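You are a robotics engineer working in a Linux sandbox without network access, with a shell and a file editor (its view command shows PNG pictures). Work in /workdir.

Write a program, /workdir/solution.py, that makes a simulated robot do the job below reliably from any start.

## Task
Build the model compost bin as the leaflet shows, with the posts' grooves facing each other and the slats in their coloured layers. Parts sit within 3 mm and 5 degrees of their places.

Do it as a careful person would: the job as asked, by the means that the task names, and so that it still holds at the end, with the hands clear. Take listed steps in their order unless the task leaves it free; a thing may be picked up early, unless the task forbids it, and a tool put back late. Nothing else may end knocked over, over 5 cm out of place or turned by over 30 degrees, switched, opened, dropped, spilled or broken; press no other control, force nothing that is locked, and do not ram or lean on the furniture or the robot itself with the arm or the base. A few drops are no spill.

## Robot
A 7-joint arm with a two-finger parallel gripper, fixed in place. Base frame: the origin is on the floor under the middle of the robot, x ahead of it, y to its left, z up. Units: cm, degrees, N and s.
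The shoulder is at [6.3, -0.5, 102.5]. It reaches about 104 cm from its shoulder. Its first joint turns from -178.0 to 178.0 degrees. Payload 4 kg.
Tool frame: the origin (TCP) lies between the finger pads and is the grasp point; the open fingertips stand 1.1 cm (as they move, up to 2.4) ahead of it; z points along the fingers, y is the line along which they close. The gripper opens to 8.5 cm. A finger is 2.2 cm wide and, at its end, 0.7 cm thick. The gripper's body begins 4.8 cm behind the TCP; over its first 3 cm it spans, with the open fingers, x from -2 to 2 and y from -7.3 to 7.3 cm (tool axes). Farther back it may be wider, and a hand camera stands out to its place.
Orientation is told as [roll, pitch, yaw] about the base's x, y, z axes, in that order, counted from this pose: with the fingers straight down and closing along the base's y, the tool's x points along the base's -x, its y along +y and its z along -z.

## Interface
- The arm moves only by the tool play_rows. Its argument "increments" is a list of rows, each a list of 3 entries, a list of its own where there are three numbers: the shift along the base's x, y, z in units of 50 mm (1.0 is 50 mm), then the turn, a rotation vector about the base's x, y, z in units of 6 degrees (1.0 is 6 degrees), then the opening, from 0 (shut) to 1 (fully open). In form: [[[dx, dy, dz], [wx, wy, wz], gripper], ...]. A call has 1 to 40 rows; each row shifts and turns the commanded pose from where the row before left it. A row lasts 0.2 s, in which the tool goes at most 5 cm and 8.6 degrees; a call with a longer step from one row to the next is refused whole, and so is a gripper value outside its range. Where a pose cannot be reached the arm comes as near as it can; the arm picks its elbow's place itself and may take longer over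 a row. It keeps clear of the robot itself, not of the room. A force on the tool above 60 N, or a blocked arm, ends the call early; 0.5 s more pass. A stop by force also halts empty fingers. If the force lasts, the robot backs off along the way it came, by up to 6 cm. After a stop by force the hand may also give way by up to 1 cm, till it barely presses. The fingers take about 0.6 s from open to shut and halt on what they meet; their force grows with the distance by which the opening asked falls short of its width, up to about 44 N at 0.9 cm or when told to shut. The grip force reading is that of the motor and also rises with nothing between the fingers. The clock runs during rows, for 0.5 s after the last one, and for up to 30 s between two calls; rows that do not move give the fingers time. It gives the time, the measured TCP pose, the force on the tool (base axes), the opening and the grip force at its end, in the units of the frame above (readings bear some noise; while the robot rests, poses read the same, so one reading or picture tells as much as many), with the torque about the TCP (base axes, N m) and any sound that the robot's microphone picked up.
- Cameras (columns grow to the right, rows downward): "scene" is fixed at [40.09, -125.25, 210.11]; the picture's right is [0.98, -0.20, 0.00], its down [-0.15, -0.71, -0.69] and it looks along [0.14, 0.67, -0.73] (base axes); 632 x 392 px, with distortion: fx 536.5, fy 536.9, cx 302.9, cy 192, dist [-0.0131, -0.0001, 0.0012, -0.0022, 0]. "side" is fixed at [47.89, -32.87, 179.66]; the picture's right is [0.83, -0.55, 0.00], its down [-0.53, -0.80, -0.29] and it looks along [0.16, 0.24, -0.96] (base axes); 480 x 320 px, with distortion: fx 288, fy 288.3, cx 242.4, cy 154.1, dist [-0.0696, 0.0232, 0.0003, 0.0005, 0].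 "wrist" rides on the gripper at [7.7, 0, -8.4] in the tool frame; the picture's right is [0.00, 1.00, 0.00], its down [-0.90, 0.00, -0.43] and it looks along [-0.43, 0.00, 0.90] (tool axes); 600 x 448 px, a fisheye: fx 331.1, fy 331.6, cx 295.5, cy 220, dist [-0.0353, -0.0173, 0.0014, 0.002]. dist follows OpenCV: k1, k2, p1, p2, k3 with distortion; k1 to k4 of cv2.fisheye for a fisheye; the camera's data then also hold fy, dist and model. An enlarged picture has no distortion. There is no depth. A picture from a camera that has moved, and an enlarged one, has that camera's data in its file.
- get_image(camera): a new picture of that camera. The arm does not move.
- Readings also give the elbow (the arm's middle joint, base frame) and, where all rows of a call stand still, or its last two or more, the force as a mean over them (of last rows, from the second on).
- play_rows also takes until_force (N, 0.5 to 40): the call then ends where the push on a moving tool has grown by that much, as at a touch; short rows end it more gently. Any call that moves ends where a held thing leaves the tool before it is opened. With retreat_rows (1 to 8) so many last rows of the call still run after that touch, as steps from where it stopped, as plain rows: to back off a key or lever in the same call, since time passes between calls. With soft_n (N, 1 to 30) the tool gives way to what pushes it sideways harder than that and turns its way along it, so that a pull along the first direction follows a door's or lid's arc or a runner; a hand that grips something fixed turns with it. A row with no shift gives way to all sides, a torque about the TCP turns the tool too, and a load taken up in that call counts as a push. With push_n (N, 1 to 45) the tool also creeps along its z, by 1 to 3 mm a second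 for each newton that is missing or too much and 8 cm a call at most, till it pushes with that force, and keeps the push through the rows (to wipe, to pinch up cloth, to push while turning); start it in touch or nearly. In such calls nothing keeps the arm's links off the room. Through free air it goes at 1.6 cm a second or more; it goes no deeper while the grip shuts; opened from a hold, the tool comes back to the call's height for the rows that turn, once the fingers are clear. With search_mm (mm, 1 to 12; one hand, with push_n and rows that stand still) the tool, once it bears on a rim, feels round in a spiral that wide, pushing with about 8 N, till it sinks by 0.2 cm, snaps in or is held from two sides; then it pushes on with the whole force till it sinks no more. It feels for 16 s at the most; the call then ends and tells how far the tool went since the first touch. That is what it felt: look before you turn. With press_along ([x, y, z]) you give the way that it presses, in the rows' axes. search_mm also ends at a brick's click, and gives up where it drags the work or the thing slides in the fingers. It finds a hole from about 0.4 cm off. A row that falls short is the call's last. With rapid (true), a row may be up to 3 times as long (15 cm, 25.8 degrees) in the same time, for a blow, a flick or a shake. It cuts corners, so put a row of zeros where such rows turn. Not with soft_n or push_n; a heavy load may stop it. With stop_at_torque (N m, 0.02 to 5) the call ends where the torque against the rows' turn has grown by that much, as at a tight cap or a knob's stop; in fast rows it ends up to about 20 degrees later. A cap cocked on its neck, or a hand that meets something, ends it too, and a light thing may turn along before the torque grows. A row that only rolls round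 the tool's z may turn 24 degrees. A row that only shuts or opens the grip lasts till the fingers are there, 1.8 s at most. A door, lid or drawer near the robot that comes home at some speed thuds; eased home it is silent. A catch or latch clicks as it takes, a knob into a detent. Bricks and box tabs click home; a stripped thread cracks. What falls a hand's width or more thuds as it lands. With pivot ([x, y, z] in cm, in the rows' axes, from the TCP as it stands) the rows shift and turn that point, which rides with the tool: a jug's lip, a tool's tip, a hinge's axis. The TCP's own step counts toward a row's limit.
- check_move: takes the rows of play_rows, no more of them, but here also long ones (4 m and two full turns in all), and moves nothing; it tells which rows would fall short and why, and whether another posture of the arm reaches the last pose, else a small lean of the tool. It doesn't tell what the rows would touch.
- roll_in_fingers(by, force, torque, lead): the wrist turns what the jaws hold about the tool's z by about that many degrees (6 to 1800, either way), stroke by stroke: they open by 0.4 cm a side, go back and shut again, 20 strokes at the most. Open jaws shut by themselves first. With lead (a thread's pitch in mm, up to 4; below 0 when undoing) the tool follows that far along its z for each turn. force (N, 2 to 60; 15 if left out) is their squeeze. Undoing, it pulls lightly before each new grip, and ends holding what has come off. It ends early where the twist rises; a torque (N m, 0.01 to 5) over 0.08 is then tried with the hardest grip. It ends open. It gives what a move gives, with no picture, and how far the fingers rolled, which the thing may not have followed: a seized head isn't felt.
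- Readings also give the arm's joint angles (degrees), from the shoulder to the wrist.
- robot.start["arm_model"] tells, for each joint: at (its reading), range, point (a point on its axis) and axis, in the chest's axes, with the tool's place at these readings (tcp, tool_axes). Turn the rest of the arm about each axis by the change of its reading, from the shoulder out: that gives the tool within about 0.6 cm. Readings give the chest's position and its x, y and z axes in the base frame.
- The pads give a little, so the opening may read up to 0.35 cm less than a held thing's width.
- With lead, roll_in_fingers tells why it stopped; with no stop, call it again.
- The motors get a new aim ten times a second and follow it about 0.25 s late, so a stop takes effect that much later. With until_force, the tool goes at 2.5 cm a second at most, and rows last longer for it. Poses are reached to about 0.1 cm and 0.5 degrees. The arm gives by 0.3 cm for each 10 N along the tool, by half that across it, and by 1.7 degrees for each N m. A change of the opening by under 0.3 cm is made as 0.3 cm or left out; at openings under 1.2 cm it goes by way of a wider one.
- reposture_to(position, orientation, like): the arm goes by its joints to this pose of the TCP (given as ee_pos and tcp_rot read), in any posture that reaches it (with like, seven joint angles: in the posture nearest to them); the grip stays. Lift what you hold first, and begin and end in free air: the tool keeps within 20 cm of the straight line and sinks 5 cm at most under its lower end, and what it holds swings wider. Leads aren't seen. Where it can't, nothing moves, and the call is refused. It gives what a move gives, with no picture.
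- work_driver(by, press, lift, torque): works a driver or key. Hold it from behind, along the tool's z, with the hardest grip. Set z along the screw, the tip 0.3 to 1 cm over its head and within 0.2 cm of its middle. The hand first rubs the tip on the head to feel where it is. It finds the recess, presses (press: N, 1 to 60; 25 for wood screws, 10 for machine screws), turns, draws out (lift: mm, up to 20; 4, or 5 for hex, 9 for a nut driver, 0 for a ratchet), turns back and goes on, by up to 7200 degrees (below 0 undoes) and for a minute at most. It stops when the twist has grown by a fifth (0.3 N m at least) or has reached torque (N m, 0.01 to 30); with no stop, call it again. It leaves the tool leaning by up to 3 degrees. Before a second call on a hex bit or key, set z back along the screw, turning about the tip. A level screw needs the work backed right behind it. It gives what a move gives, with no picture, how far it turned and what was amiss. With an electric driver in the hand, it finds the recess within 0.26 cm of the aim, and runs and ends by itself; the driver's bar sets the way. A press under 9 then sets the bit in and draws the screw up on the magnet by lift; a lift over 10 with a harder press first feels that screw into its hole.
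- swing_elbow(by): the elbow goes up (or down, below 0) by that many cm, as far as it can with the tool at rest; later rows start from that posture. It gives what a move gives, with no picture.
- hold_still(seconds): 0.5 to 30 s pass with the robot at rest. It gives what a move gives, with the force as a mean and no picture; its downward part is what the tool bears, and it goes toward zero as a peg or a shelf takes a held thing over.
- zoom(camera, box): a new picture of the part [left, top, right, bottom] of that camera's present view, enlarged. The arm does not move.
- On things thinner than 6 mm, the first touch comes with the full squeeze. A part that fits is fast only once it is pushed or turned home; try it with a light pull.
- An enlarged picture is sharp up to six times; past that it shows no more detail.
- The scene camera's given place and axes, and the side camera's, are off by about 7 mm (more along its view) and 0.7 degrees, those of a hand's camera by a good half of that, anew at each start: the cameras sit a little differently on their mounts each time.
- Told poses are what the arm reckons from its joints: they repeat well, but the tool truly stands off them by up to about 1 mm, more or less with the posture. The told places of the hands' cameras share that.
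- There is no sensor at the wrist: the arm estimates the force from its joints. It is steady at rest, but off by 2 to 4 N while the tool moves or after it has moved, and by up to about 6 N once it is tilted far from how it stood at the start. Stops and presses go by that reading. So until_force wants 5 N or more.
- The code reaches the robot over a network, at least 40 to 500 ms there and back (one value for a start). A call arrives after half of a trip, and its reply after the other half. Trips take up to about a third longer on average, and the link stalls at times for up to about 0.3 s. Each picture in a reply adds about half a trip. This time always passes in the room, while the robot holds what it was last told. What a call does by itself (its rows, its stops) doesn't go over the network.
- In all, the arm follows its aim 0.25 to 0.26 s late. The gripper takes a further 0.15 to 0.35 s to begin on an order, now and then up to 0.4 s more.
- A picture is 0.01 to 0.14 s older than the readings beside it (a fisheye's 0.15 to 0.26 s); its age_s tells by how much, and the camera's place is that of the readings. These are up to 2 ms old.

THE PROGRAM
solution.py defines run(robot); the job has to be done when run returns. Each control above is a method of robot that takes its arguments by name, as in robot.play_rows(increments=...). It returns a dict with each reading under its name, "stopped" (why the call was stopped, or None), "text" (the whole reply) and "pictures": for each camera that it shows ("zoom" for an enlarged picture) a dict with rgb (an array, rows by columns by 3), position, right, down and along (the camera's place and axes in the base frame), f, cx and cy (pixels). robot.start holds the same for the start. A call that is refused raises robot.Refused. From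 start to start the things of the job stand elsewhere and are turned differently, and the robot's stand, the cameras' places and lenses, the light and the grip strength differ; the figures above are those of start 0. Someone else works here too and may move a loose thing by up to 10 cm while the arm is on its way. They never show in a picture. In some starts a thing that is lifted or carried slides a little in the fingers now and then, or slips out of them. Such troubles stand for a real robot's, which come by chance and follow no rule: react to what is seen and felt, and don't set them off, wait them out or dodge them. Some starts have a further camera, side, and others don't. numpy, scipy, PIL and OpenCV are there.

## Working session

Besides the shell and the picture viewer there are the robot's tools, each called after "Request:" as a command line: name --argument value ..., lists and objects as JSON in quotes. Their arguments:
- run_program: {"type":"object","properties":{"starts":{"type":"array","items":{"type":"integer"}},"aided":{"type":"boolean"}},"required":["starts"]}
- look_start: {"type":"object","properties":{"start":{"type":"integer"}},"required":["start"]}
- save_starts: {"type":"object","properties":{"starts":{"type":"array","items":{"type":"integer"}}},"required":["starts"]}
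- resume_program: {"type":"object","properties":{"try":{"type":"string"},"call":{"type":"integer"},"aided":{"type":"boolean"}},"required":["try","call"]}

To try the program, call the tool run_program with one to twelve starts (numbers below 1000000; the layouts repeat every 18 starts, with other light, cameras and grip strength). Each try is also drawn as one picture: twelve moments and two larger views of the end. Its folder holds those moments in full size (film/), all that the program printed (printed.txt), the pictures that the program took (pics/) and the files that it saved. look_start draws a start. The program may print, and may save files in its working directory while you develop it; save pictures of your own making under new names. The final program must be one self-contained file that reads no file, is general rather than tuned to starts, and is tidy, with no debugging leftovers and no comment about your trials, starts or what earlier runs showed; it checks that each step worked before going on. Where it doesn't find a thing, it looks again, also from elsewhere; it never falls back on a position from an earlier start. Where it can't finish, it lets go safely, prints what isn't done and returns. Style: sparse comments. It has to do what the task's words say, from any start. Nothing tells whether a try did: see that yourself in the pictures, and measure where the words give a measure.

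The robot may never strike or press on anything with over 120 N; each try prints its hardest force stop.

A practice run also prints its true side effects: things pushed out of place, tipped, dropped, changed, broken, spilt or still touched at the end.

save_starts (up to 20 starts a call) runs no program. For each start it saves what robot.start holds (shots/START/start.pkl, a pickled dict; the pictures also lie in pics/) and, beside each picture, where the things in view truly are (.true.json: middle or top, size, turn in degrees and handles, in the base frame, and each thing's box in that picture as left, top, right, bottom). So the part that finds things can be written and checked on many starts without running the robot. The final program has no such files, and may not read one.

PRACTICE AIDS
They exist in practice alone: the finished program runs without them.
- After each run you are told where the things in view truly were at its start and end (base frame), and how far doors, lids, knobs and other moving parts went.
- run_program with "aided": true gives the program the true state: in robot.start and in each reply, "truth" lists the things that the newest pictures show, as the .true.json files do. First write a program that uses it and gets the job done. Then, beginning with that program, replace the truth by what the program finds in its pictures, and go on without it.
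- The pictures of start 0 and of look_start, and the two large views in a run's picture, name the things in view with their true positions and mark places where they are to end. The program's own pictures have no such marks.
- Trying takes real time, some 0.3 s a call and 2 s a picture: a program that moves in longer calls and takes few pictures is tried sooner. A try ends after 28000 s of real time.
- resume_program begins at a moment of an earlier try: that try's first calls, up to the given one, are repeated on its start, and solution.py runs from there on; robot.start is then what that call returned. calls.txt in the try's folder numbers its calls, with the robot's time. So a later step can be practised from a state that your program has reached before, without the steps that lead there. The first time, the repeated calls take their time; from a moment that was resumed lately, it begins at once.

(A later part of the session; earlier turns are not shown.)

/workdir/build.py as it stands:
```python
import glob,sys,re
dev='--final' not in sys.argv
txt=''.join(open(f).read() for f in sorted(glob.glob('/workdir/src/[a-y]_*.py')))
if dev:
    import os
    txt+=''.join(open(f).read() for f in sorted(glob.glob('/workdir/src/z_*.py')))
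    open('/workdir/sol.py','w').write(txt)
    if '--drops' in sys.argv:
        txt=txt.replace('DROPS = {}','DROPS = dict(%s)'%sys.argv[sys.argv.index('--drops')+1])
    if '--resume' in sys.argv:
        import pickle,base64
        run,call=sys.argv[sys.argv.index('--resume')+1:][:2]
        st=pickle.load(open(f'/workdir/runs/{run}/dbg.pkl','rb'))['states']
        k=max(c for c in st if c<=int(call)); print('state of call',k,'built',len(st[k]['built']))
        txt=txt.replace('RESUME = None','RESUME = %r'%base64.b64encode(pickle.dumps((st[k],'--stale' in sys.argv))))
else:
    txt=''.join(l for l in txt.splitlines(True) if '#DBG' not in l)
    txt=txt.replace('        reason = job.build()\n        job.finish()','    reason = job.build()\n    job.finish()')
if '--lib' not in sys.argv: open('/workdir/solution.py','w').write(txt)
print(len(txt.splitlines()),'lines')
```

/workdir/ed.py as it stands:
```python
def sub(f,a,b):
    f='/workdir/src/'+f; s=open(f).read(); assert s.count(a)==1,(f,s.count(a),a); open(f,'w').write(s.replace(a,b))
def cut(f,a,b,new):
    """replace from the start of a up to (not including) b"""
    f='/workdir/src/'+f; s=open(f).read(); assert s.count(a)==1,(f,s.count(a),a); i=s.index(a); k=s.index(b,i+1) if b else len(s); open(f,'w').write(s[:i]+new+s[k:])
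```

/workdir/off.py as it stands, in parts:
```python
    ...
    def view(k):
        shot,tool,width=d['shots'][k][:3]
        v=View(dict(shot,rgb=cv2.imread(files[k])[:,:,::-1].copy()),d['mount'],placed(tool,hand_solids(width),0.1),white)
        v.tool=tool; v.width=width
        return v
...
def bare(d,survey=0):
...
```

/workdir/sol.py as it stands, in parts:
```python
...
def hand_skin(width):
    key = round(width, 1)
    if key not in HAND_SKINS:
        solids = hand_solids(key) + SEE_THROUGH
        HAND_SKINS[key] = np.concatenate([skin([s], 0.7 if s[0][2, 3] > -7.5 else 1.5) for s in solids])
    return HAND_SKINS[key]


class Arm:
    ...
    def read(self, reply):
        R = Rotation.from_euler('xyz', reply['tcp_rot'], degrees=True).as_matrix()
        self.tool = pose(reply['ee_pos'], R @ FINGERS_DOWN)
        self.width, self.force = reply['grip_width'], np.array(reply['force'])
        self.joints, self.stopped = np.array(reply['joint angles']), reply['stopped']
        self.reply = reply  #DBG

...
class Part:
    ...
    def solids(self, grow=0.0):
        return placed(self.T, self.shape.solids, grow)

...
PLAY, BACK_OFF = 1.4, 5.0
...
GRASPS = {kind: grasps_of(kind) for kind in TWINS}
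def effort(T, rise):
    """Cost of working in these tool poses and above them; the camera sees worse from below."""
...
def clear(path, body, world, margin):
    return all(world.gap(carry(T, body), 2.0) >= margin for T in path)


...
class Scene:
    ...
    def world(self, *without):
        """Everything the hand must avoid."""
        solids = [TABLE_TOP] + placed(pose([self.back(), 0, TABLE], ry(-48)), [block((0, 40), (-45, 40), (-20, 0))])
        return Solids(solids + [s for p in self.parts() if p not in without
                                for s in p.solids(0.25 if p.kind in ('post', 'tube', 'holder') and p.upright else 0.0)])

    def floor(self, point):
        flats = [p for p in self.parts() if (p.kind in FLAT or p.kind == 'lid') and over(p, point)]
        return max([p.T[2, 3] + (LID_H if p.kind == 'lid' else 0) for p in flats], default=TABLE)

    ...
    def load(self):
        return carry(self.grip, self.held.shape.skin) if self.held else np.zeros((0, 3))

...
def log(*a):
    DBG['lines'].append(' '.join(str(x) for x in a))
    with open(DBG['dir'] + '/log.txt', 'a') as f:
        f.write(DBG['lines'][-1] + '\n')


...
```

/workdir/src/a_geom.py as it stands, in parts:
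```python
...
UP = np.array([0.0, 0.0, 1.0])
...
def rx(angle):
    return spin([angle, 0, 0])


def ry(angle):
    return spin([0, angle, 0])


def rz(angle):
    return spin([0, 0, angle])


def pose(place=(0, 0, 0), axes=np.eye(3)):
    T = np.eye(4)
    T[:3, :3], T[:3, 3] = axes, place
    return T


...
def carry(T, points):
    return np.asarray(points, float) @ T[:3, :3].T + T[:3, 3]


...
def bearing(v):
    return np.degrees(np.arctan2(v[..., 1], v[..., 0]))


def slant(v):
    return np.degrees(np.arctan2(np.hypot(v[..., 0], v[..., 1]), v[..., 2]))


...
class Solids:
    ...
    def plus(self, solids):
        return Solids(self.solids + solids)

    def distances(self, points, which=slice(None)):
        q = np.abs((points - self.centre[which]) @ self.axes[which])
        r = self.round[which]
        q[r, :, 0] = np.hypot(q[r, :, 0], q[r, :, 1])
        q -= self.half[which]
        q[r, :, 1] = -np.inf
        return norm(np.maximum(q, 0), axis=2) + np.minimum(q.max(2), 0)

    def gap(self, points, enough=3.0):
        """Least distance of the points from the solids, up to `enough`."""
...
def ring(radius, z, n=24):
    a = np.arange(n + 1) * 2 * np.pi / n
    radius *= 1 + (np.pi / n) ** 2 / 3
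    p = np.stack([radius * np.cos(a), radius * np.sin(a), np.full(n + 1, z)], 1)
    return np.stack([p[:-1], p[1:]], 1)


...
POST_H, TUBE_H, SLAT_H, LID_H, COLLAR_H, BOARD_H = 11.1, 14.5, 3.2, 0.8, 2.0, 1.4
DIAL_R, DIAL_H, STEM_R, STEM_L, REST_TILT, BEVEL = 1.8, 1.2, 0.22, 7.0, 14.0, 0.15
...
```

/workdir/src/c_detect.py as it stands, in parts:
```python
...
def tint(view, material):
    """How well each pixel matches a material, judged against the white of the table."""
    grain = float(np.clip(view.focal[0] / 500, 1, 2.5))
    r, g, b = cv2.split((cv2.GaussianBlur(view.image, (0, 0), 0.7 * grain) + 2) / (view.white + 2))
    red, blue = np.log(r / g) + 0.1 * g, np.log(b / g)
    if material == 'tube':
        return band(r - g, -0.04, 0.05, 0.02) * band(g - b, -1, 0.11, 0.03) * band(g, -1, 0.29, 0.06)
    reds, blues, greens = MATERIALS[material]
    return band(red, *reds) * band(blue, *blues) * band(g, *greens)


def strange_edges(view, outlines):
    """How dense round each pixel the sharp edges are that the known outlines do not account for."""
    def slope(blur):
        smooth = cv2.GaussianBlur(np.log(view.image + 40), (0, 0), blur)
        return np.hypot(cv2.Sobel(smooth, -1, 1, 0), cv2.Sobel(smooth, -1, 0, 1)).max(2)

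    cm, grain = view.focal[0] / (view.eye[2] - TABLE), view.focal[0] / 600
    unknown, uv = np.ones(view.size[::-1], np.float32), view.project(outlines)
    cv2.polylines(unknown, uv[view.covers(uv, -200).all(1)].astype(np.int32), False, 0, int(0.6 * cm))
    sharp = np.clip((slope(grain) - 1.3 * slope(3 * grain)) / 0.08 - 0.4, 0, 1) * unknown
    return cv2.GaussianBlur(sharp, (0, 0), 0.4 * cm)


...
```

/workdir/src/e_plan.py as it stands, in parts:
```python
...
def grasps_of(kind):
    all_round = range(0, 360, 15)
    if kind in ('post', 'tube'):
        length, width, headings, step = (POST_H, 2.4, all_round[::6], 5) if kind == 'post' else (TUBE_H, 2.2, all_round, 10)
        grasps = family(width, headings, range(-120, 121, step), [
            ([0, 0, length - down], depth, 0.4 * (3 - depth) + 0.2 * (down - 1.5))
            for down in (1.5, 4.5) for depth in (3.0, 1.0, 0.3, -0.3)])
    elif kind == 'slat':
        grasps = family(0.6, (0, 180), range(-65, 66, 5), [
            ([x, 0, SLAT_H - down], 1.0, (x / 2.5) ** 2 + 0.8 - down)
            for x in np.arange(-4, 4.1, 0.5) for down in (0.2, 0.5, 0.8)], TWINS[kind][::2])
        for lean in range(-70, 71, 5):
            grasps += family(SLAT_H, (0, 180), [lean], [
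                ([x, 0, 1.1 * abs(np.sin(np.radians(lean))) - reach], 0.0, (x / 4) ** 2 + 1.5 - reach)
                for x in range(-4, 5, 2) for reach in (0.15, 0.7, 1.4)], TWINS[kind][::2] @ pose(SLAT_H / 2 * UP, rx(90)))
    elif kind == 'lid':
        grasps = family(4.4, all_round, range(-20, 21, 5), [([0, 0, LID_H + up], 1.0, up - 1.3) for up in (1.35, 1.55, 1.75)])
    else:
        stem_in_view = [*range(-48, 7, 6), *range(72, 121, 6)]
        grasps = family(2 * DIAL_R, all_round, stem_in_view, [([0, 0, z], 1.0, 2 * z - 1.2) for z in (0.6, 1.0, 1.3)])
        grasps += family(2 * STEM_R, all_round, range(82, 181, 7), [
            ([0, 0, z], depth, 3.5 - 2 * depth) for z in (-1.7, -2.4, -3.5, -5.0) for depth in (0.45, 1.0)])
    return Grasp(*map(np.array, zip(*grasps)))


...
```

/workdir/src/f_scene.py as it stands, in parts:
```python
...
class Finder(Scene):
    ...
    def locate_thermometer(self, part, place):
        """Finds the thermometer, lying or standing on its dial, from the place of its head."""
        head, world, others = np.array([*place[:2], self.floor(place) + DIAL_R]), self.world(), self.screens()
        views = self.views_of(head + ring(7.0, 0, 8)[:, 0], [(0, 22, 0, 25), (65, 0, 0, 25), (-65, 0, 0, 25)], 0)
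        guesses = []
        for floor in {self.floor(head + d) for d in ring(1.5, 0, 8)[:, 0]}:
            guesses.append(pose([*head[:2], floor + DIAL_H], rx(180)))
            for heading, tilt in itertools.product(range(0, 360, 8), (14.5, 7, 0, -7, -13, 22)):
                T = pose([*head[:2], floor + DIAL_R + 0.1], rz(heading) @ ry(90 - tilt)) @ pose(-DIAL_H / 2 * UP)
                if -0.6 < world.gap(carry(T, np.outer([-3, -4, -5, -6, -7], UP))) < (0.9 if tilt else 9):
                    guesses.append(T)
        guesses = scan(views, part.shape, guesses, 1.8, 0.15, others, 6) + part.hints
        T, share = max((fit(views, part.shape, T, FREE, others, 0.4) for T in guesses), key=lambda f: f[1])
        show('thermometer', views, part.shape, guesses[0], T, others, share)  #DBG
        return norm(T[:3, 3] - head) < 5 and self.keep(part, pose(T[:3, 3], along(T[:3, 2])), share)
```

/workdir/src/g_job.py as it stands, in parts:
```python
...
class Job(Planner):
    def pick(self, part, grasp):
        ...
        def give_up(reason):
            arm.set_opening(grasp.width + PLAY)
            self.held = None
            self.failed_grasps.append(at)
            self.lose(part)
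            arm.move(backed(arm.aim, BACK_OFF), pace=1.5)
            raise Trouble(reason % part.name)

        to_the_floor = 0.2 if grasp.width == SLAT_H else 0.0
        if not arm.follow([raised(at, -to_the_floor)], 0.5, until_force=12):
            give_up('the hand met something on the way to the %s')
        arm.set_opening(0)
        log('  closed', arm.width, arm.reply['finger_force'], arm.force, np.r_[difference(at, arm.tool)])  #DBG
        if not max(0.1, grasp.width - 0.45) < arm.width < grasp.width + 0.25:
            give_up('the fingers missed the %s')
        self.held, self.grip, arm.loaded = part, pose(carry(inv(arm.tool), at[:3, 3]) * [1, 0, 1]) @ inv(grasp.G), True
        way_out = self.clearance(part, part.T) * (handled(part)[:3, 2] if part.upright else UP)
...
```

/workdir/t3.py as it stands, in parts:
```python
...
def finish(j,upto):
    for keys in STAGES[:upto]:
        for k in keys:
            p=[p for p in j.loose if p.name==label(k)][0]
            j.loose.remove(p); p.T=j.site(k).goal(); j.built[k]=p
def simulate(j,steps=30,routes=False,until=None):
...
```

View /workdir/view/a.png

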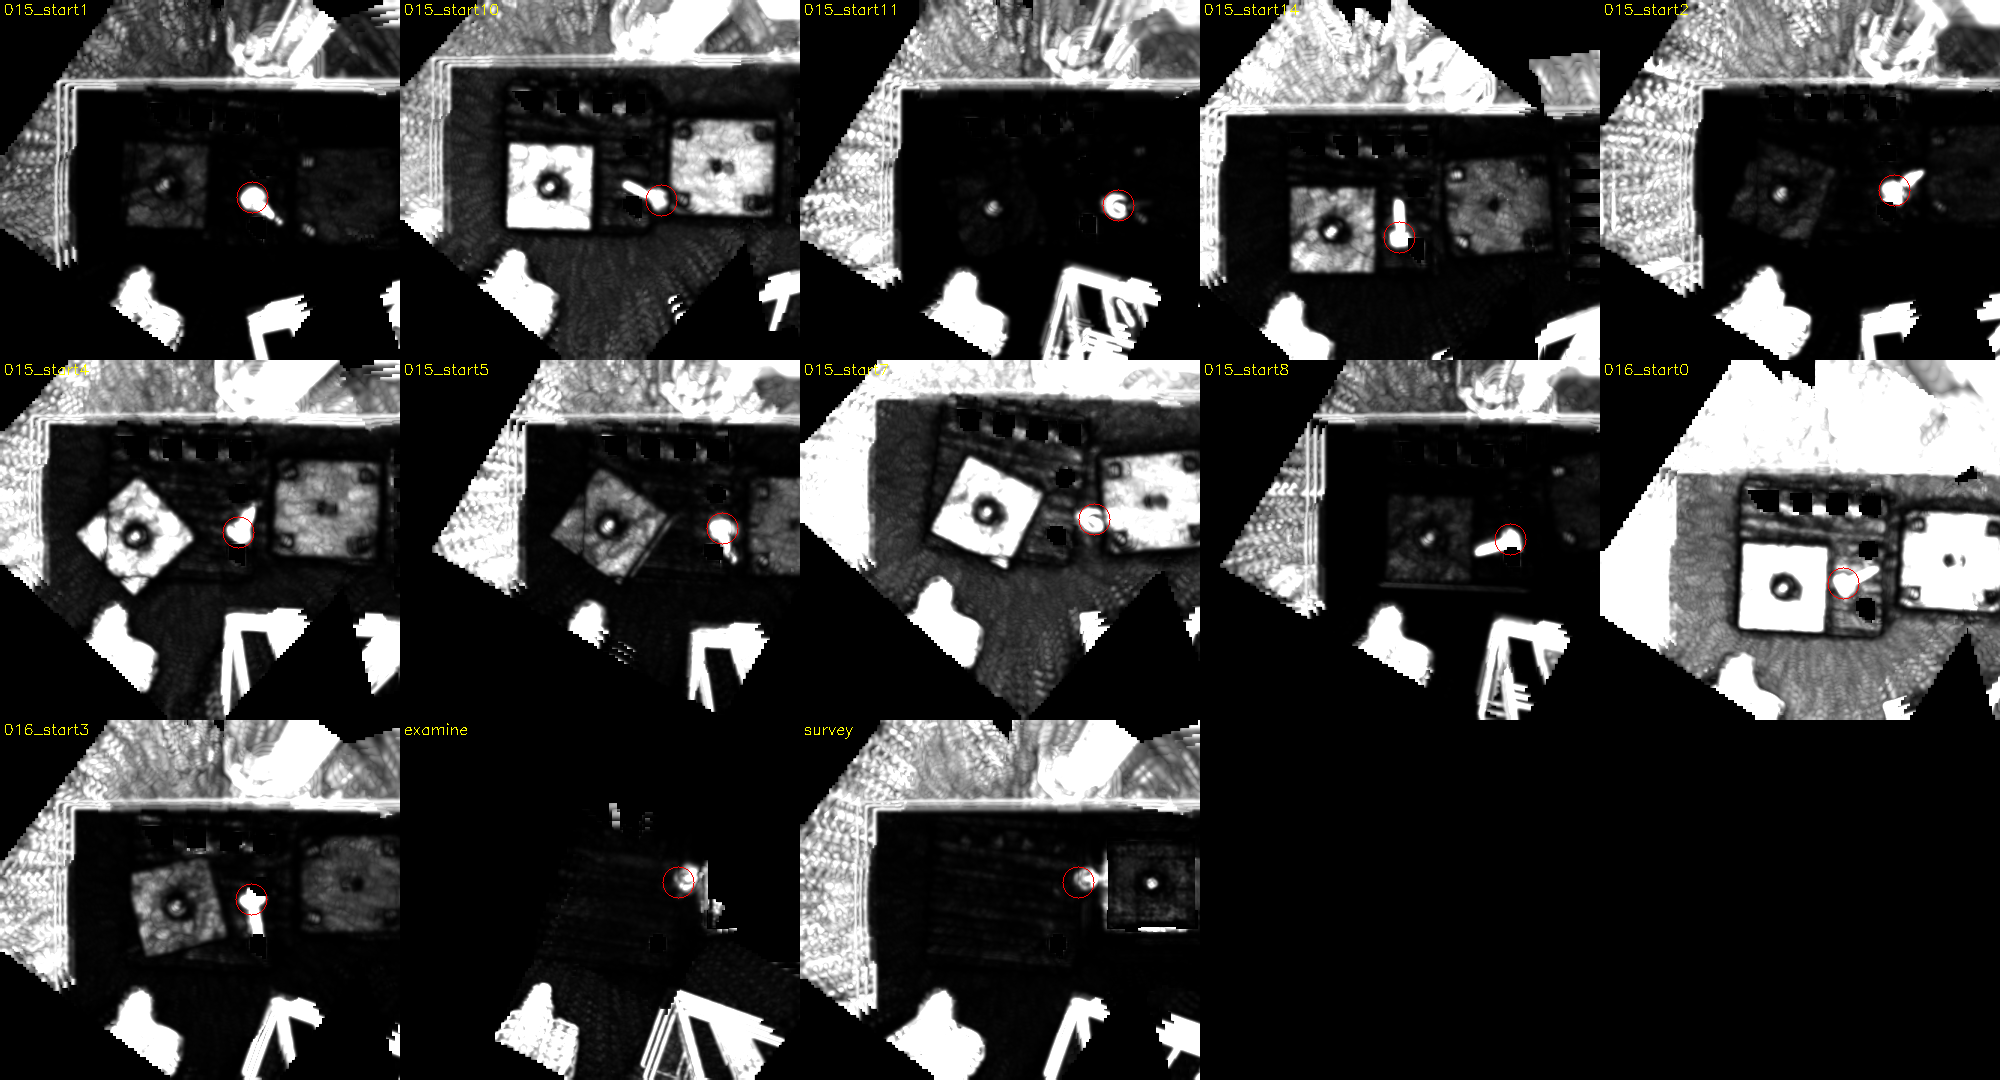

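```bash
cd /workdir && python - <<'E'
from ed import *
sub('c_detect.py',"cv2.GaussianBlur(np.log(view.image + 40), (0, 0), blur)","cv2.GaussianBlur(np.log(view.image + 100), (0, 0), blur)")
sub('c_detect.py',"cv2.Sobel(smooth, -1, 0, 1)).max(2)","cv2.Sobel(smooth, -1, 0, 1)).mean(2)")
sub('c_detect.py',"view.focal[0] / 600","view.focal[0] / 500")
sub('c_detect.py',"    sharp = np.clip((slope(grain) - 1.3 * slope(3 * grain)) / 0.08 - 0.4, 0, 1) * unknown\n","    fine = slope(grain)\n    sharp = np.clip((fine - 1.3 * slope(3 * grain) - 2 * np.median(fine)) / 0.04 - 0.25, 0, 1) * unknown\n")
E
python build.py --lib && python t_th2.py
```

```text
2067 lines
015_start1 2s [(0.2, 0.31), (4.7, 0.126), (34.2, 0.073), (27.1, 0.069), (31.3, 0.054)]
015_start10 2s [(5.5, 0.23), (1.1, 0.212), (43.9, 0.042), (36.2, 0.031), (40.6, 0.03)]
015_start11 2s [(1.0, 0.224), (15.3, 0.182), (33.4, 0.074), (13.5, 0.074), (23.6, 0.064)]
015_start14 2s [(0.2, 0.325), (5.1, 0.304), (25.6, 0.081), (27.2, 0.076), (36.3, 0.066)]
015_start2 2s [(0.6, 0.371), (4.1, 0.237), (23.0, 0.187), (22.6, 0.135), (22.7, 0.11)]
015_start4 2s [(0.3, 0.333), (4.6, 0.171), (23.0, 0.083), (36.6, 0.081), (24.6, 0.078)]
015_start5 2s [(0.6, 0.273), (22.3, 0.136), (23.6, 0.108), (22.3, 0.09), (4.3, 0.081)]
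015_start7 2s [(1.1, 0.226), (41.4, 0.066), (33.4, 0.065), (28.2, 0.064), (38.3, 0.063)]
015_start8 2s [(0.3, 0.293), (4.3, 0.26), (24.3, 0.074), (24.3, 0.065), (31.1, 0.062)]
016_start0 2s [(0.2, 0.313), (4.6, 0.177), (24.5, 0.067), (32.4, 0.06), (26.2, 0.056)]
016_start3 2s [(0.8, 0.291), (4.9, 0.203), (32.2, 0.073), (29.4, 0.062), (24.2, 0.061)]
examine 1s [(2.8, 0.149), (34.5, 0.042), (2.6, 0.041), (6.7, 0.024), (21.9, 0.018)]
survey 3s [(2.6, 0.161), (71.4, 0.1), (72.2, 0.098), (71.6, 0.096), (73.2, 0.077)]
```

View /workdir/view/a.png

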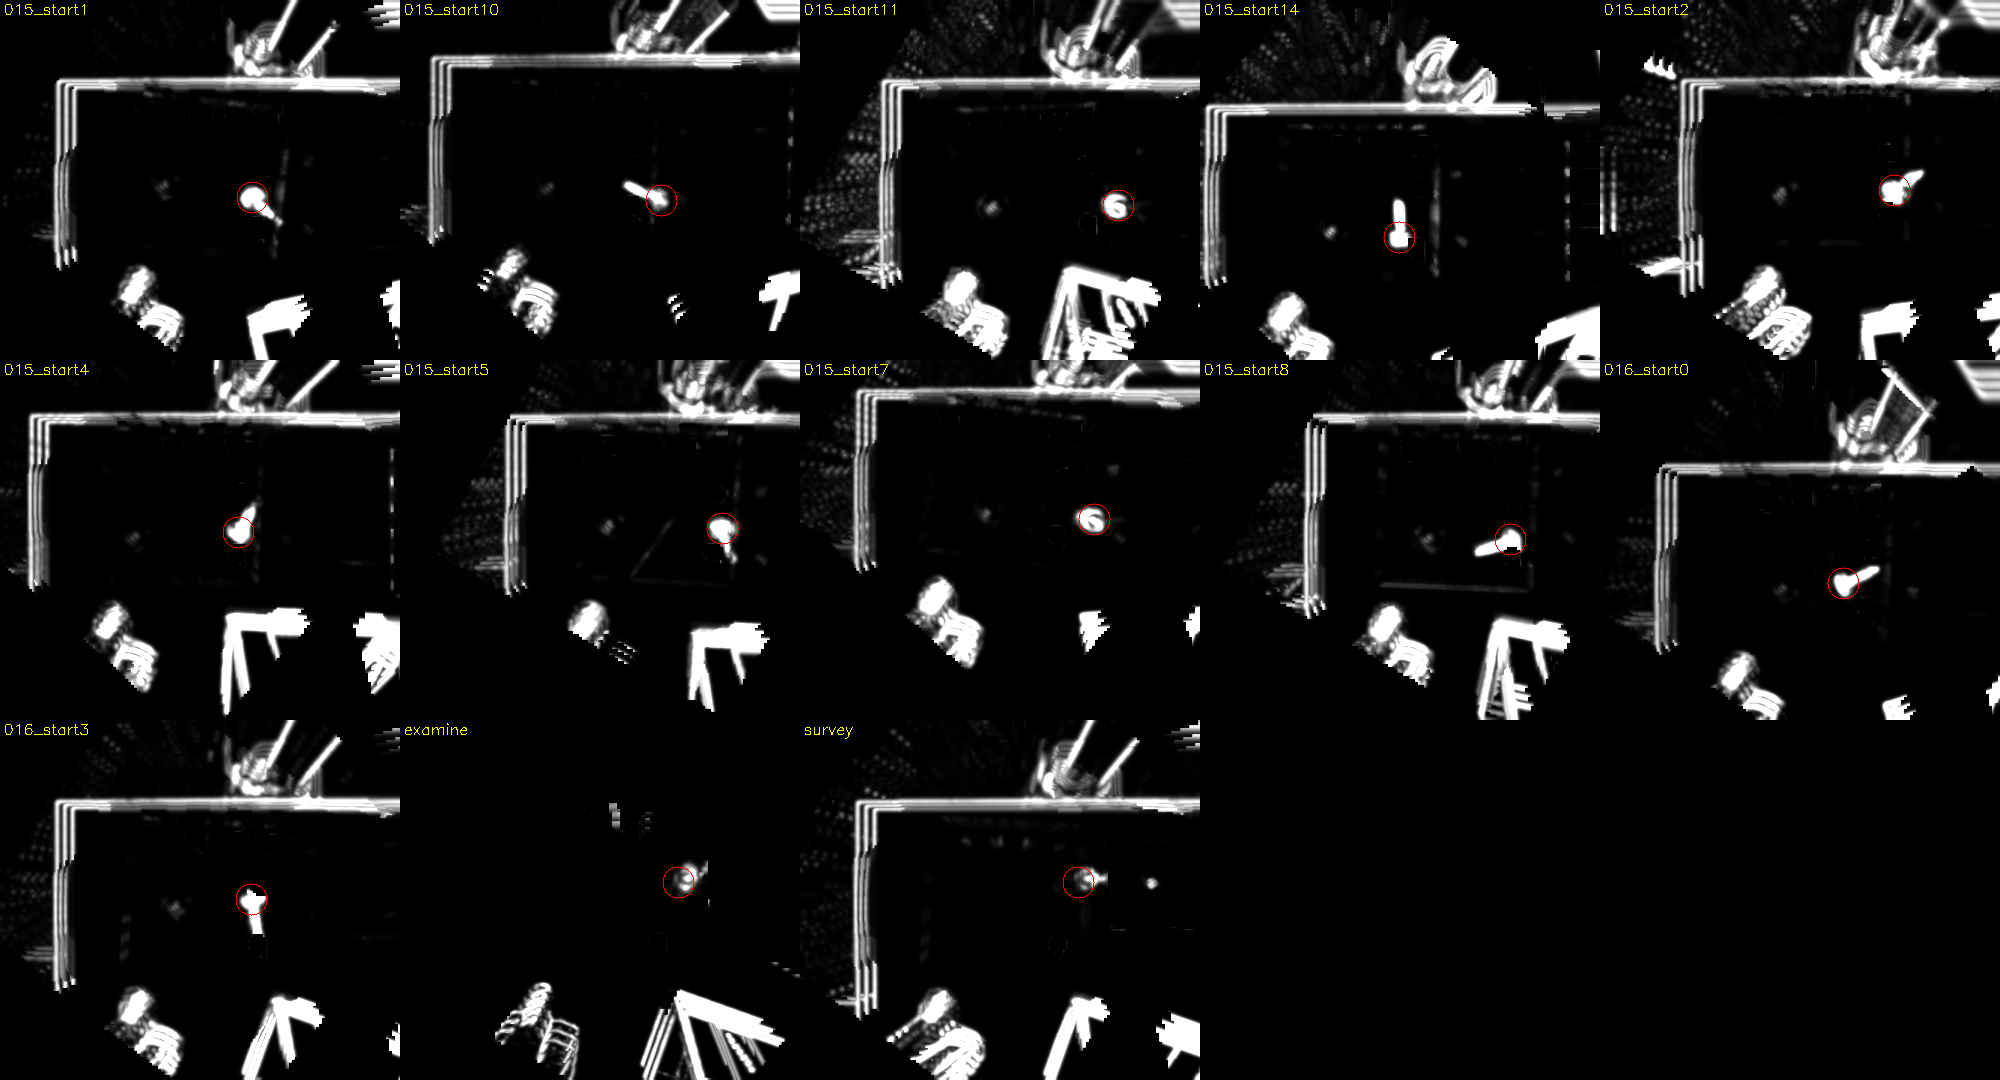

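```bash
cd /workdir && sed -i 's/guesses = scan(views, part.shape, guesses, 1.8, 0.15, others, 6) + part.hints/guesses = scan(views, part.shape, guesses, 2.6, 0.2, others, 6) + part.hints/' src/f_scene.py && python build.py --lib && cat t4.py
```

```text
2067 lines
# offline coverage of fallen parts
from t3 import *
run,kind,n=sys.argv[1],sys.argv[2],int(sys.argv[3])
d=load(run); rng=np.random.default_rng(int(sys.argv[4]) if len(sys.argv)>4 else 0)
lines=[]
sol.log=lambda *a: None if 'adopted' in a[0] else lines.append(' '.join(str(x) for x in a))
for k in range(n):
    j=bare(d)
    stage={'post':0,'tube':1,'slat':2+rng.integers(3)}[kind]
    finish(j,stage)
    name=label(STAGES[stage][0])
    for key in STAGES[stage][:rng.integers(len(STAGES[stage]))]:
        p=[p for p in j.loose if p.name==name][0]; j.loose.remove(p); p.T=j.site(key).goal(); j.built[key]=p
    part=[p for p in j.loose if p.name==name][0]
    home=part.middle
    while True:
        s=rng.random(); xy=home*(1-s)+j.base.T[:3,3]*s+rng.normal(0,6,3)
        T=shifted(resting(part.shape,rz(rng.uniform(0,360))@LYING[kind]),[xy[0],xy[1],j.floor(xy)])
        if j.world(part).gap(carry(T,part.shape.skin))>-0.02: break
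    part.T=T; lines.clear(); t=time.time()
    r=simulate(j,10,until=part)
    print('#',k,'stage',stage,'built',len(j.built),(part.middle*0+xy-j.base.T[:3,3])[:2],'heading %.0f'%bearing(T[:3,0 if kind=='slat' else 2]),'steps',r,'OK' if part not in j.loose else 'FAIL','%.0fs'%(time.time()-t))
    for l in lines: print('     ',l[:l.index(' t 0')])
```

```bash
cd /workdir && cat t3.py | head -50; cat > t5.py <<'E'
# offline coverage of thermometer poses with the bin built
from t3 import *
lines=[]
sol.log=lambda *a: None if 'adopted' in a[0] else lines.append(' '.join(str(x) for x in a))
n=int(sys.argv[1])
for run in sys.argv[2:]:
  d=load(run); rng=np.random.default_rng(1)
  for k in range(n):
    j=bare(d); finish(j,6)
    part=[p for p in j.loose if p.kind=='thermometer'][0]
    while k:
        xy=carry(j.base.T*[1,1,1,1],[0,0,0])+[rng.uniform(-12,14),rng.uniform(-22,-11),0]
        head=np.array([*xy[:2],max(j.floor(xy+dd) for dd in ring(0.5,0,8)[:,0])+DIAL_R])
        if rng.random()<0.3: T=pose(head-0.6*UP,rx(180))
        else:
            h=rng.uniform(0,360)
            T=next((T for tilt in range(24,-16,-1) for T in [pose(head+0.1*UP,rz(h)@ry(90-tilt))@pose(-0.6*UP)] if j.world(part).gap(carry(T,part.shape.skin))>-0.1),None)
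        if T is not None and j.world(part).gap(carry(T,part.shape.skin))>-0.1: part.T=T; break
    T=part.T; lines.clear(); t=time.time()
    r=simulate(j,5,until=part)
    print('#',run,k,(T[:3,3]-j.base.T[:3,3]),'stem heading %.0f slant %.0f'%(bearing(-T[:3,2]),slant(T[:3,2])),'steps',r,'OK' if part not in j.loose else 'FAIL','%.0fs'%(time.time()-t),[l[l.index('cost'):l.index(' [',l.index('cost'))] for l in lines if 'cost' in l])
E
(python t5.py 6 015_start10 015_start7 015_start11 015_start4 > /tmp/o1 2>&1 & python t5.py 6 015_start2 015_start5 015_start8 016_start3 > /tmp/o2 2>&1; wait); cat /tmp/o1 /tmp/o2
```

```text
from off import *
import time,sys
def finish(j,upto):
    for keys in STAGES[:upto]:
        for k in keys:
            p=[p for p in j.loose if p.name==label(k)][0]
            j.loose.remove(p); p.T=j.site(k).goal(); j.built[k]=p
def simulate(j,steps=30,routes=False,until=None):
    n=0
    for n in range(steps):
        if not j.open_sites() or until is not None and until not in j.loose: break
        t=time.time()
        try: part,move=j.plan()
        except Trouble as e: print(e); return None
        note_move(j,part,move)
        cost,g,goal,site=move
        if routes:
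            T=handled(part); start=raised(T@g.G,j.clearance(part,T)); end=raised(goal,site.depth+2.5)@g.G
            j.held,j.grip=part,inv(g.G); j.arm.width=g.width
            t1=time.time(); world=j.world(); body=j.body()
            path=low_route(start,end,body,world,min(1.5,0.8*min(world.gap(carry(T,body)) for T in (start,end))),j.load(),j.hazard)
            if path:
                low=[carry(T,j.load())[:,2].min()-TABLE for T in path]
                print('     plan %.1fs route %.1fs'%(t1-t,time.time()-t1),len(path),np.round(low).astype(int))
                j.paths.append([carry(T@j.grip,part.shape.middle) for T in path])
            else: print('     NO LOW ROUTE')
            j.held=None
        part.T=site.settled()@inv(site.goal())@goal
        if part.kind=='slat' and part.T[2,2]<0: part.T=part.T@FLIP['slat']
        j.adopt()
    return n
if __name__=='__main__':
  sol.log=lambda *a: None if 'adopted' in a[0] else print(*a)
  for run in sys.argv[1:]:
    d=load(run); j=bare(d); j.paths=[]
    first=[p.skin for p in j.parts()]
    simulate(j,routes=True)
    im=np.full((800,1100,3),255,np.uint8)
    px=lambda p:(int(450-p[1]*10),int(1050-p[0]*10))
    for s in first:
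        for p in s: cv2.circle(im,px(p),1,(180,180,180),-1)
    for k,path in enumerate(j.paths):
        col=tuple(int(c) for c in np.random.default_rng(k).integers(0,220,3))
        for a,b in zip(path,path[1:]): cv2.line(im,px(a),px(b),col,2)
    cv2.imwrite('view/routes.png',im[150:700])
the hand cannot get at the thermometer
# 015_start10 0 [  6.43 -12.58  -0.35] stem heading -114 slant 91 steps None OK 3s []
# 015_start10 1 [ 12.4  -18.08   0.8 ] stem heading 118 slant 69 steps 1 OK 1s ['cost 8.2 leans 14 72 w 3.6']
# 015_start10 2 [ -1.36 -15.95   0.32] stem heading 90 slant 180 steps 2 OK 3s ['cost 19.6 leans -21 59 w 0.4', 'cost 6.3 leans -4 72 w 3.6']
# 015_start10 3 [ -4.12 -17.01   0.32] stem heading 90 slant 180 steps 2 OK 4s ['cost 19.6 leans -21 59 w 0.4', 'cost 6.3 leans -4 72 w 3.6']
# 015_start10 4 [ -1.52 -19.76   0.32] stem heading 90 slant 180 steps 2 OK 4s ['cost 19.6 leans -21 59 w 0.4', 'cost 6.3 leans -4 72 w 3.6']
# 015_start10 5 [ 13.1  -14.59   0.82] stem heading -80 slant 71 steps 1 OK 0s ['cost 5.8 leans 1 72 w 3.6']
# 015_start7 0 [  3.68 -12.08  -0.96] stem heading -98 slant 180 steps 2 OK 3s ['cost 19.0 leans -21 59 w 0.4', 'cost 5.8 leans -4 72 w 3.6']
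# 015_start7 1 [ 12.41 -18.09   0.76] stem heading 118 slant 66 steps 1 OK 2s ['cost 10.1 leans 15 72 w 3.6']
# 015_start7 2 [ -1.36 -15.95   0.3 ] stem heading 90 slant 180 steps 2 OK 3s ['cost 19.0 leans -21 59 w 0.4', 'cost 5.8 leans -4 72 w 3.6']
# 015_start7 3 [  7.46 -15.55   0.76] stem heading 104 slant 66 steps 1 OK 1s ['cost 9.4 leans 6 72 w 3.6']
# 015_start7 4 [ -4.12 -17.01   0.3 ] stem heading 90 slant 180 steps 2 OK 3s ['cost 19.0 leans -21 59 w 0.4', 'cost 5.8 leans -4 72 w 3.6']
# 015_start7 5 [ -1.52 -19.76   0.3 ] stem heading 90 slant 180 steps 2 OK 4s ['cost 19.0 leans -21 59 w 0.4', 'cost 5.8 leans -4 72 w 3.6']
# 015_start11 0 [  4.33 -12.06  -0.94] stem heading -92 slant 179 steps 2 OK 3s ['cost 19.5 leans -35 45 w 0.4', 'cost 5.7 leans -4 72 w 3.6']
the hand cannot get at the thermometer
# 015_start11 1 [ 12.4  -18.08   0.84] stem heading 118 slant 68 steps None OK 2s []
# 015_start11 2 [ -1.36 -15.95   0.36] stem heading 90 slant 180 steps 2 OK 3s ['cost 19.4 leans -35 45 w 0.4', 'cost 5.7 leans -4 72 w 3.6']
# 015_start11 3 [  7.45 -15.5    0.99] stem heading 104 slant 83 steps 1 OK 0s ['cost 6.5 leans -11 72 w 3.6']
# 015_start11 4 [ -4.12 -17.01   0.36] stem heading 90 slant 180 steps 2 OK 3s ['cost 19.4 leans -35 45 w 0.4', 'cost 5.7 leans -4 72 w 3.6']
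# 015_start11 5 [ -1.52 -19.76   0.36] stem heading 90 slant 180 steps 2 OK 3s ['cost 19.4 leans -35 45 w 0.4', 'cost 5.7 leans -4 72 w 3.6']
# 015_start4 0 [  4.25 -17.15   0.72] stem heading 148 slant 77 steps 2 OK 2s ['cost 12.6 leans 7 8 w 3.6', 'cost 4.5 leans 64 -12 w 3.6']
the hand cannot get at the thermometer
# 015_start4 1 [ 12.4  -18.08   0.77] stem heading 118 slant 68 steps None OK 4s []
# 015_start4 2 [ -1.36 -15.95   0.3 ] stem heading 90 slant 180 steps 2 OK 4s ['cost 19.0 leans -21 59 w 0.4', 'cost 5.8 leans -4 72 w 3.6']
# 015_start4 3 [  7.45 -15.5    0.94] stem heading 104 slant 84 steps 1 OK 0s ['cost 6.6 leans -12 72 w 3.6']
# 015_start4 4 [ -4.12 -17.01   0.3 ] stem heading 90 slant 180 steps 2 OK 3s ['cost 19.0 leans -21 59 w 0.4', 'cost 5.8 leans -4 72 w 3.6']
# 015_start4 5 [ -1.52 -19.76   0.3 ] stem heading 90 slant 180 steps 2 OK 3s ['cost 19.0 leans -21 59 w 0.4', 'cost 5.8 leans -4 72 w 3.6']
# 015_start2 0 [  3.15 -16.19   0.47] stem heading 125 slant 67 steps 1 OK 0s ['cost 7.7 leans 5 72 w 3.6']
# 015_start2 1 [ 12.4  -18.08   0.78] stem heading 118 slant 68 steps 2 OK 3s ['cost 25.1 leans 45 26 w 3.6', 'cost 4.8 leans 52 -24 w 3.6']
# 015_start2 2 [ -1.36 -15.95   0.3 ] stem heading 90 slant 180 steps 2 OK 2s ['cost 19.1 leans -28 52 w 0.4', 'cost 5.8 leans -4 72 w 3.6']
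# 015_start2 3 [  7.45 -15.5    0.93] stem heading 104 slant 83 steps 1 OK 1s ['cost 8.8 leans -11 72 w 3.6']
# 015_start2 4 [ -4.12 -17.01   0.3 ] stem heading 90 slant 180 steps 2 OK 3s ['cost 19.1 leans -28 52 w 0.4', 'cost 5.8 leans -4 72 w 3.6']
# 015_start2 5 [ -1.52 -19.76   0.3 ] stem heading 90 slant 180 steps 2 OK 3s ['cost 19.1 leans -28 52 w 0.4', 'cost 5.8 leans -4 72 w 3.6']
# 015_start5 0 [  0.99 -15.35   0.88] stem heading 17 slant 74 steps 1 OK 2s ['cost 8.3 leans 26 -48 w 3.6']
# 015_start5 1 [ -1.36 -15.95   0.38] stem heading 90 slant 180 steps 2 OK 3s ['cost 18.0 leans -21 59 w 0.4', 'cost 4.8 leans 52 -24 w 3.6']
# 015_start5 2 [ -4.12 -17.01   0.38] stem heading 90 slant 180 steps 2 OK 3s ['cost 18.0 leans -21 59 w 0.4', 'cost 4.8 leans 52 -24 w 3.6']
# 015_start5 3 [ -1.52 -19.76   0.38] stem heading 90 slant 180 steps 2 OK 3s ['cost 18.0 leans -21 59 w 0.4', 'cost 4.8 leans 52 -24 w 3.6']
# 015_start5 4 [ 13.1  -14.61  -0.36] stem heading -80 slant 78 steps 1 OK 2s ['cost 9.8 leans -16 72 w 3.6']
the hand cannot get at the thermometer
# 015_start5 5 [  3.73 -13.18   0.84] stem heading 150 slant 66 steps None OK 3s []
# 015_start8 0 [  8.48 -18.75   0.75] stem heading -69 slant 76 steps 2 OK 3s ['cost 17.2 leans 6 6 w 0.4', 'cost 4.5 leans 64 -12 w 3.6']
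# 015_start8 1 [ -1.36 -15.95   0.23] stem heading 90 slant 180 steps 2 OK 4s ['cost 18.0 leans -21 59 w 0.4', 'cost 4.8 leans 52 -24 w 3.6']
# 015_start8 2 [  7.46 -15.55   0.68] stem heading 104 slant 66 steps 2 OK 3s ['cost 15.3 leans 12 2 w 3.6', 'cost 4.5 leans 64 -12 w 3.6']
# 015_start8 3 [ -4.12 -17.01   0.23] stem heading 90 slant 180 steps 2 OK 4s ['cost 18.0 leans -21 59 w 0.4', 'cost 4.8 leans 52 -24 w 3.6']
# 015_start8 4 [ -1.52 -19.76   0.23] stem heading 90 slant 180 steps 2 OK 4s ['cost 18.0 leans -21 59 w 0.4', 'cost 4.8 leans 52 -24 w 3.6']
# 015_start8 5 [  6.93 -18.85   0.78] stem heading 173 slant 76 steps 1 OK 2s ['cost 10.2 leans -15 72 w 3.6']
# 016_start3 0 [  3.94 -19.97   0.74] stem heading 11 slant 92 steps 1 OK 0s ['cost 6.9 leans -20 72 w 3.6']
# 016_start3 1 [ -1.36 -15.95   0.3 ] stem heading 90 slant 180 steps 2 OK 3s ['cost 20.2 leans -35 45 w 0.4', 'cost 6.4 leans -4 72 w 3.6']
# 016_start3 2 [  7.45 -15.5    0.93] stem heading 104 slant 83 steps 2 OK 2s ['cost 12.6 leans 1 8 w 3.6', 'cost 4.5 leans 64 -12 w 3.6']
# 016_start3 3 [ -4.12 -17.01   0.3 ] stem heading 90 slant 180 steps 2 OK 3s ['cost 20.2 leans -35 45 w 0.4', 'cost 6.4 leans -4 72 w 3.6']
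# 016_start3 4 [ -1.52 -19.76   0.3 ] stem heading 90 slant 180 steps 2 OK 3s ['cost 20.2 leans -35 45 w 0.4', 'cost 6.4 leans -4 72 w 3.6']
# 016_start3 5 [  6.93 -18.85   0.85] stem heading 173 slant 76 steps 1 OK 0s ['cost 5.7 leans -4 72 w 3.6']
```

```bash
cd /workdir && python - <<'E'
from ed import *
sub('e_plan.py',"([0, 0, z], depth, 3.5 - 2 * depth) for z in (-1.7, -2.4, -3.5, -5.0) for depth in (0.45, 1.0)])","([0, 0, z], depth, 2 + 4 * (1 - depth) ** 2) for z in (-1.7, -2.4, -3.5, -4.7, -5.9) for depth in (0.0, 0.3, 0.8)])")
sub('g_job.py',"0.2 if grasp.width == SLAT_H else 0.0","0.22 if grasp.width in (SLAT_H, 2 * STEM_R) else 0.0")
s=open('t5.py').read().replace("rng=np.random.default_rng(1)","rng=np.random.default_rng(int(run.split('start')[1]))").replace("if rng.random()<0.3","if rng.random()<0.1").replace("'OK' if part not in j.loose else 'FAIL'","'OK' if r is not None and part not in j.loose else 'FAIL'")
open('t5.py','w').write(s)
E
python build.py --lib; (python t5.py 14 015_start10 015_start7 015_start11 015_start4 > /tmp/o1 2>&1 & python t5.py 14 015_start2 015_start5 015_start8 016_start3 > /tmp/o2 2>&1; wait); cat /tmp/o1 /tmp/o2 | grep -c OK;  cat /tmp/o1 /tmp/o2 | grep -E "FAIL|start10 0|cost [3-9][0-9]"
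```

```text
2067 lines
103
# 015_start10 0 [  6.43 -12.58  -0.35] stem heading -114 slant 91 steps None FAIL 3s []
# 015_start10 4 [  2.47 -13.49   0.78] stem heading 156 slant 66 steps None FAIL 3s []
# 015_start11 6 [  9.43 -12.58  -0.43] stem heading -12 slant 76 steps None FAIL 2s []
# 015_start11 12 [ 10.23 -16.06   0.92] stem heading -66 slant 76 steps None FAIL 2s []
# 015_start4 11 [ 10.26 -12.19  -0.41] stem heading -152 slant 87 steps None FAIL 2s []
# 015_start2 7 [  6.17 -12.99  -0.41] stem heading -34 slant 87 steps None FAIL 2s []
# 015_start2 10 [ 10.77 -12.72  -0.52] stem heading 171 slant 76 steps None FAIL 3s []
# 015_start2 11 [  3.19 -14.14  -0.41] stem heading -109 slant 87 steps None FAIL 2s []
# 016_start3 8 [  5.58 -11.32  -0.22] stem heading 47 slant 100 steps None FAIL 3s []
```

```bash
cd /workdir && cat > t6.py <<'E'
from t3 import *
d=load('015_start10'); j=bare(d); finish(j,6)
part=[p for p in j.loose if p.kind=='thermometer'][0]
print(part.T, [ (p.kind,p.T[:3,3]-j.base.T[:3,3],bearing(p.T[:3,0])) for p in j.fixtures], j.base.T)
g=GRASPS['thermometer']; w=j.world(part); around=w.plus(part.solids())
e=effort(part.T@g.G,2.5)
res=[]
for k in np.flatnonzero((e+g.cost<40)&(g.width<1)):
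    T=part.T@g.G[k]; sk=carry(T,hand_skin(g.width[k]+PLAY))
    D=around.distances(sk); i,p=np.unravel_index(D.argmin(),D.shape)
    res.append((D.min(),i,hand_skin(g.width[k]+PLAY)[p],g.G[k][:3,3],e[k],180-slant(T[:3,2])))
for r in sorted(res,key=lambda r:-r[0])[:12]: print(r)
print([ (i,s[0][:3,3]) for i,s in enumerate(around.solids)][:7], len(around.solids))
E
python t6.py
```

```text
[[ -0.01  -0.91   0.41  63.8 ]
 [ -0.02   0.41   0.91 -28.31]
 [ -1.     0.    -0.03  75.84]
 [  0.     0.     0.     1.  ]] [('rack', array([-2.26, 29.11, -0.82]), np.float64(-1.6360232120867422)), ('tray', array([ -1.43, -29.02,  -0.88]), np.float64(-1.9234204872640612)), ('holder', array([  7.44, -17.83,  -0.77]), np.float64(-0.016881940997291532))] [[  0.03  -1.    -0.    57.37]
 [  1.     0.03  -0.   -15.73]
 [  0.    -0.     1.    76.2 ]
 [  0.     0.     0.     1.  ]]
(np.float64(0.023968461409272335), np.int64(4), array([-1.1 , -1.65,  2.41]), array([-2.  ,  0.  , -7.25]), np.float64(0.8630886331958397), np.float64(32.51589727602337))
(np.float64(0.015518452447777165), np.int64(5), array([1.1 , 2.3 , 1.11]), array([-2.15,  0.  , -7.  ]), np.float64(0.5314783786127156), np.float64(25.515897276023367))
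(np.float64(-0.0851782319112413), np.int64(4), array([-1.1 , -1.65,  2.41]), array([-1.82,  0.  , -7.48]), np.float64(1.2746988877789638), np.float64(39.51589727602337))
(np.float64(-0.12959750397240377), np.int64(4), array([-1.1 , -1.65,  2.41]), array([-1.88,  0.  , -6.86]), np.float64(0.5314783786127156), np.float64(25.515897276023367))
(np.float64(-0.1401470920515837), np.int64(5), array([1.1 , 2.3 , 1.11]), array([-2.27,  0.  , -6.73]), np.float64(0.2798681240295914), np.float64(18.515897276023367))
(np.float64(-0.14695054606998936), np.int64(4), array([-1.1 , -1.65,  2.41]), array([-2.19,  0.59, -6.73]), np.float64(2.6796851371400643), np.float64(23.61940723807419))
(np.float64(-0.1586543482094755), np.int64(23), array([ 7.64, -1.6 , -8.78]), array([-2.12,  0.  , -1.66]), np.float64(0.012593400700547205), np.float64(2.4841027239766333))
(np.float64(-0.1656955217465083), np.int64(23), array([ 6.47, -1.6 , -9.34]), array([-2.39,  0.  , -2.06]), np.float64(0.18356776424273566), np.float64(9.484102723976605))
(np.float64(-0.1838252295480715), np.int64(23), array([ 6.47, -1.6 , -9.34]), array([-2.39,  0.  , -1.36]), np.float64(0.18356776424273566), np.float64(9.484102723976605))
(np.float64(-0.1839734318483892), np.int64(4), array([-1.1 , -1.65,  2.41]), array([-1.62,  0.  , -7.7 ]), np.float64(2.221381464025873), np.float64(46.51589727602337))
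(np.float64(-0.20847662141540524), np.int64(5), array([ 1.4 ,  4.01, -2.06]), array([-2.27,  0.61, -6.44]), np.float64(2.512632536596147), np.float64(18.794599293725128))
(np.float64(-0.2112829177697979), np.int64(5), array([1.1 , 2.3 , 1.11]), array([-1.99,  0.  , -6.62]), np.float64(0.2798681240295914), np.float64(18.515897276023367))
[(0, array([75.,  0., 67.])), (1, array([95.16, -2.5 , 82.17])), (2, array([ 57.37, -15.73,  75.1 ])), (3, array([55.11, 13.38, 74.67])), (4, array([ 55.94, -44.75,  74.62])), (5, array([ 64.82, -33.55,  78.93])), (6, array([ 64.15, -22.95,  80.24]))] 27
```

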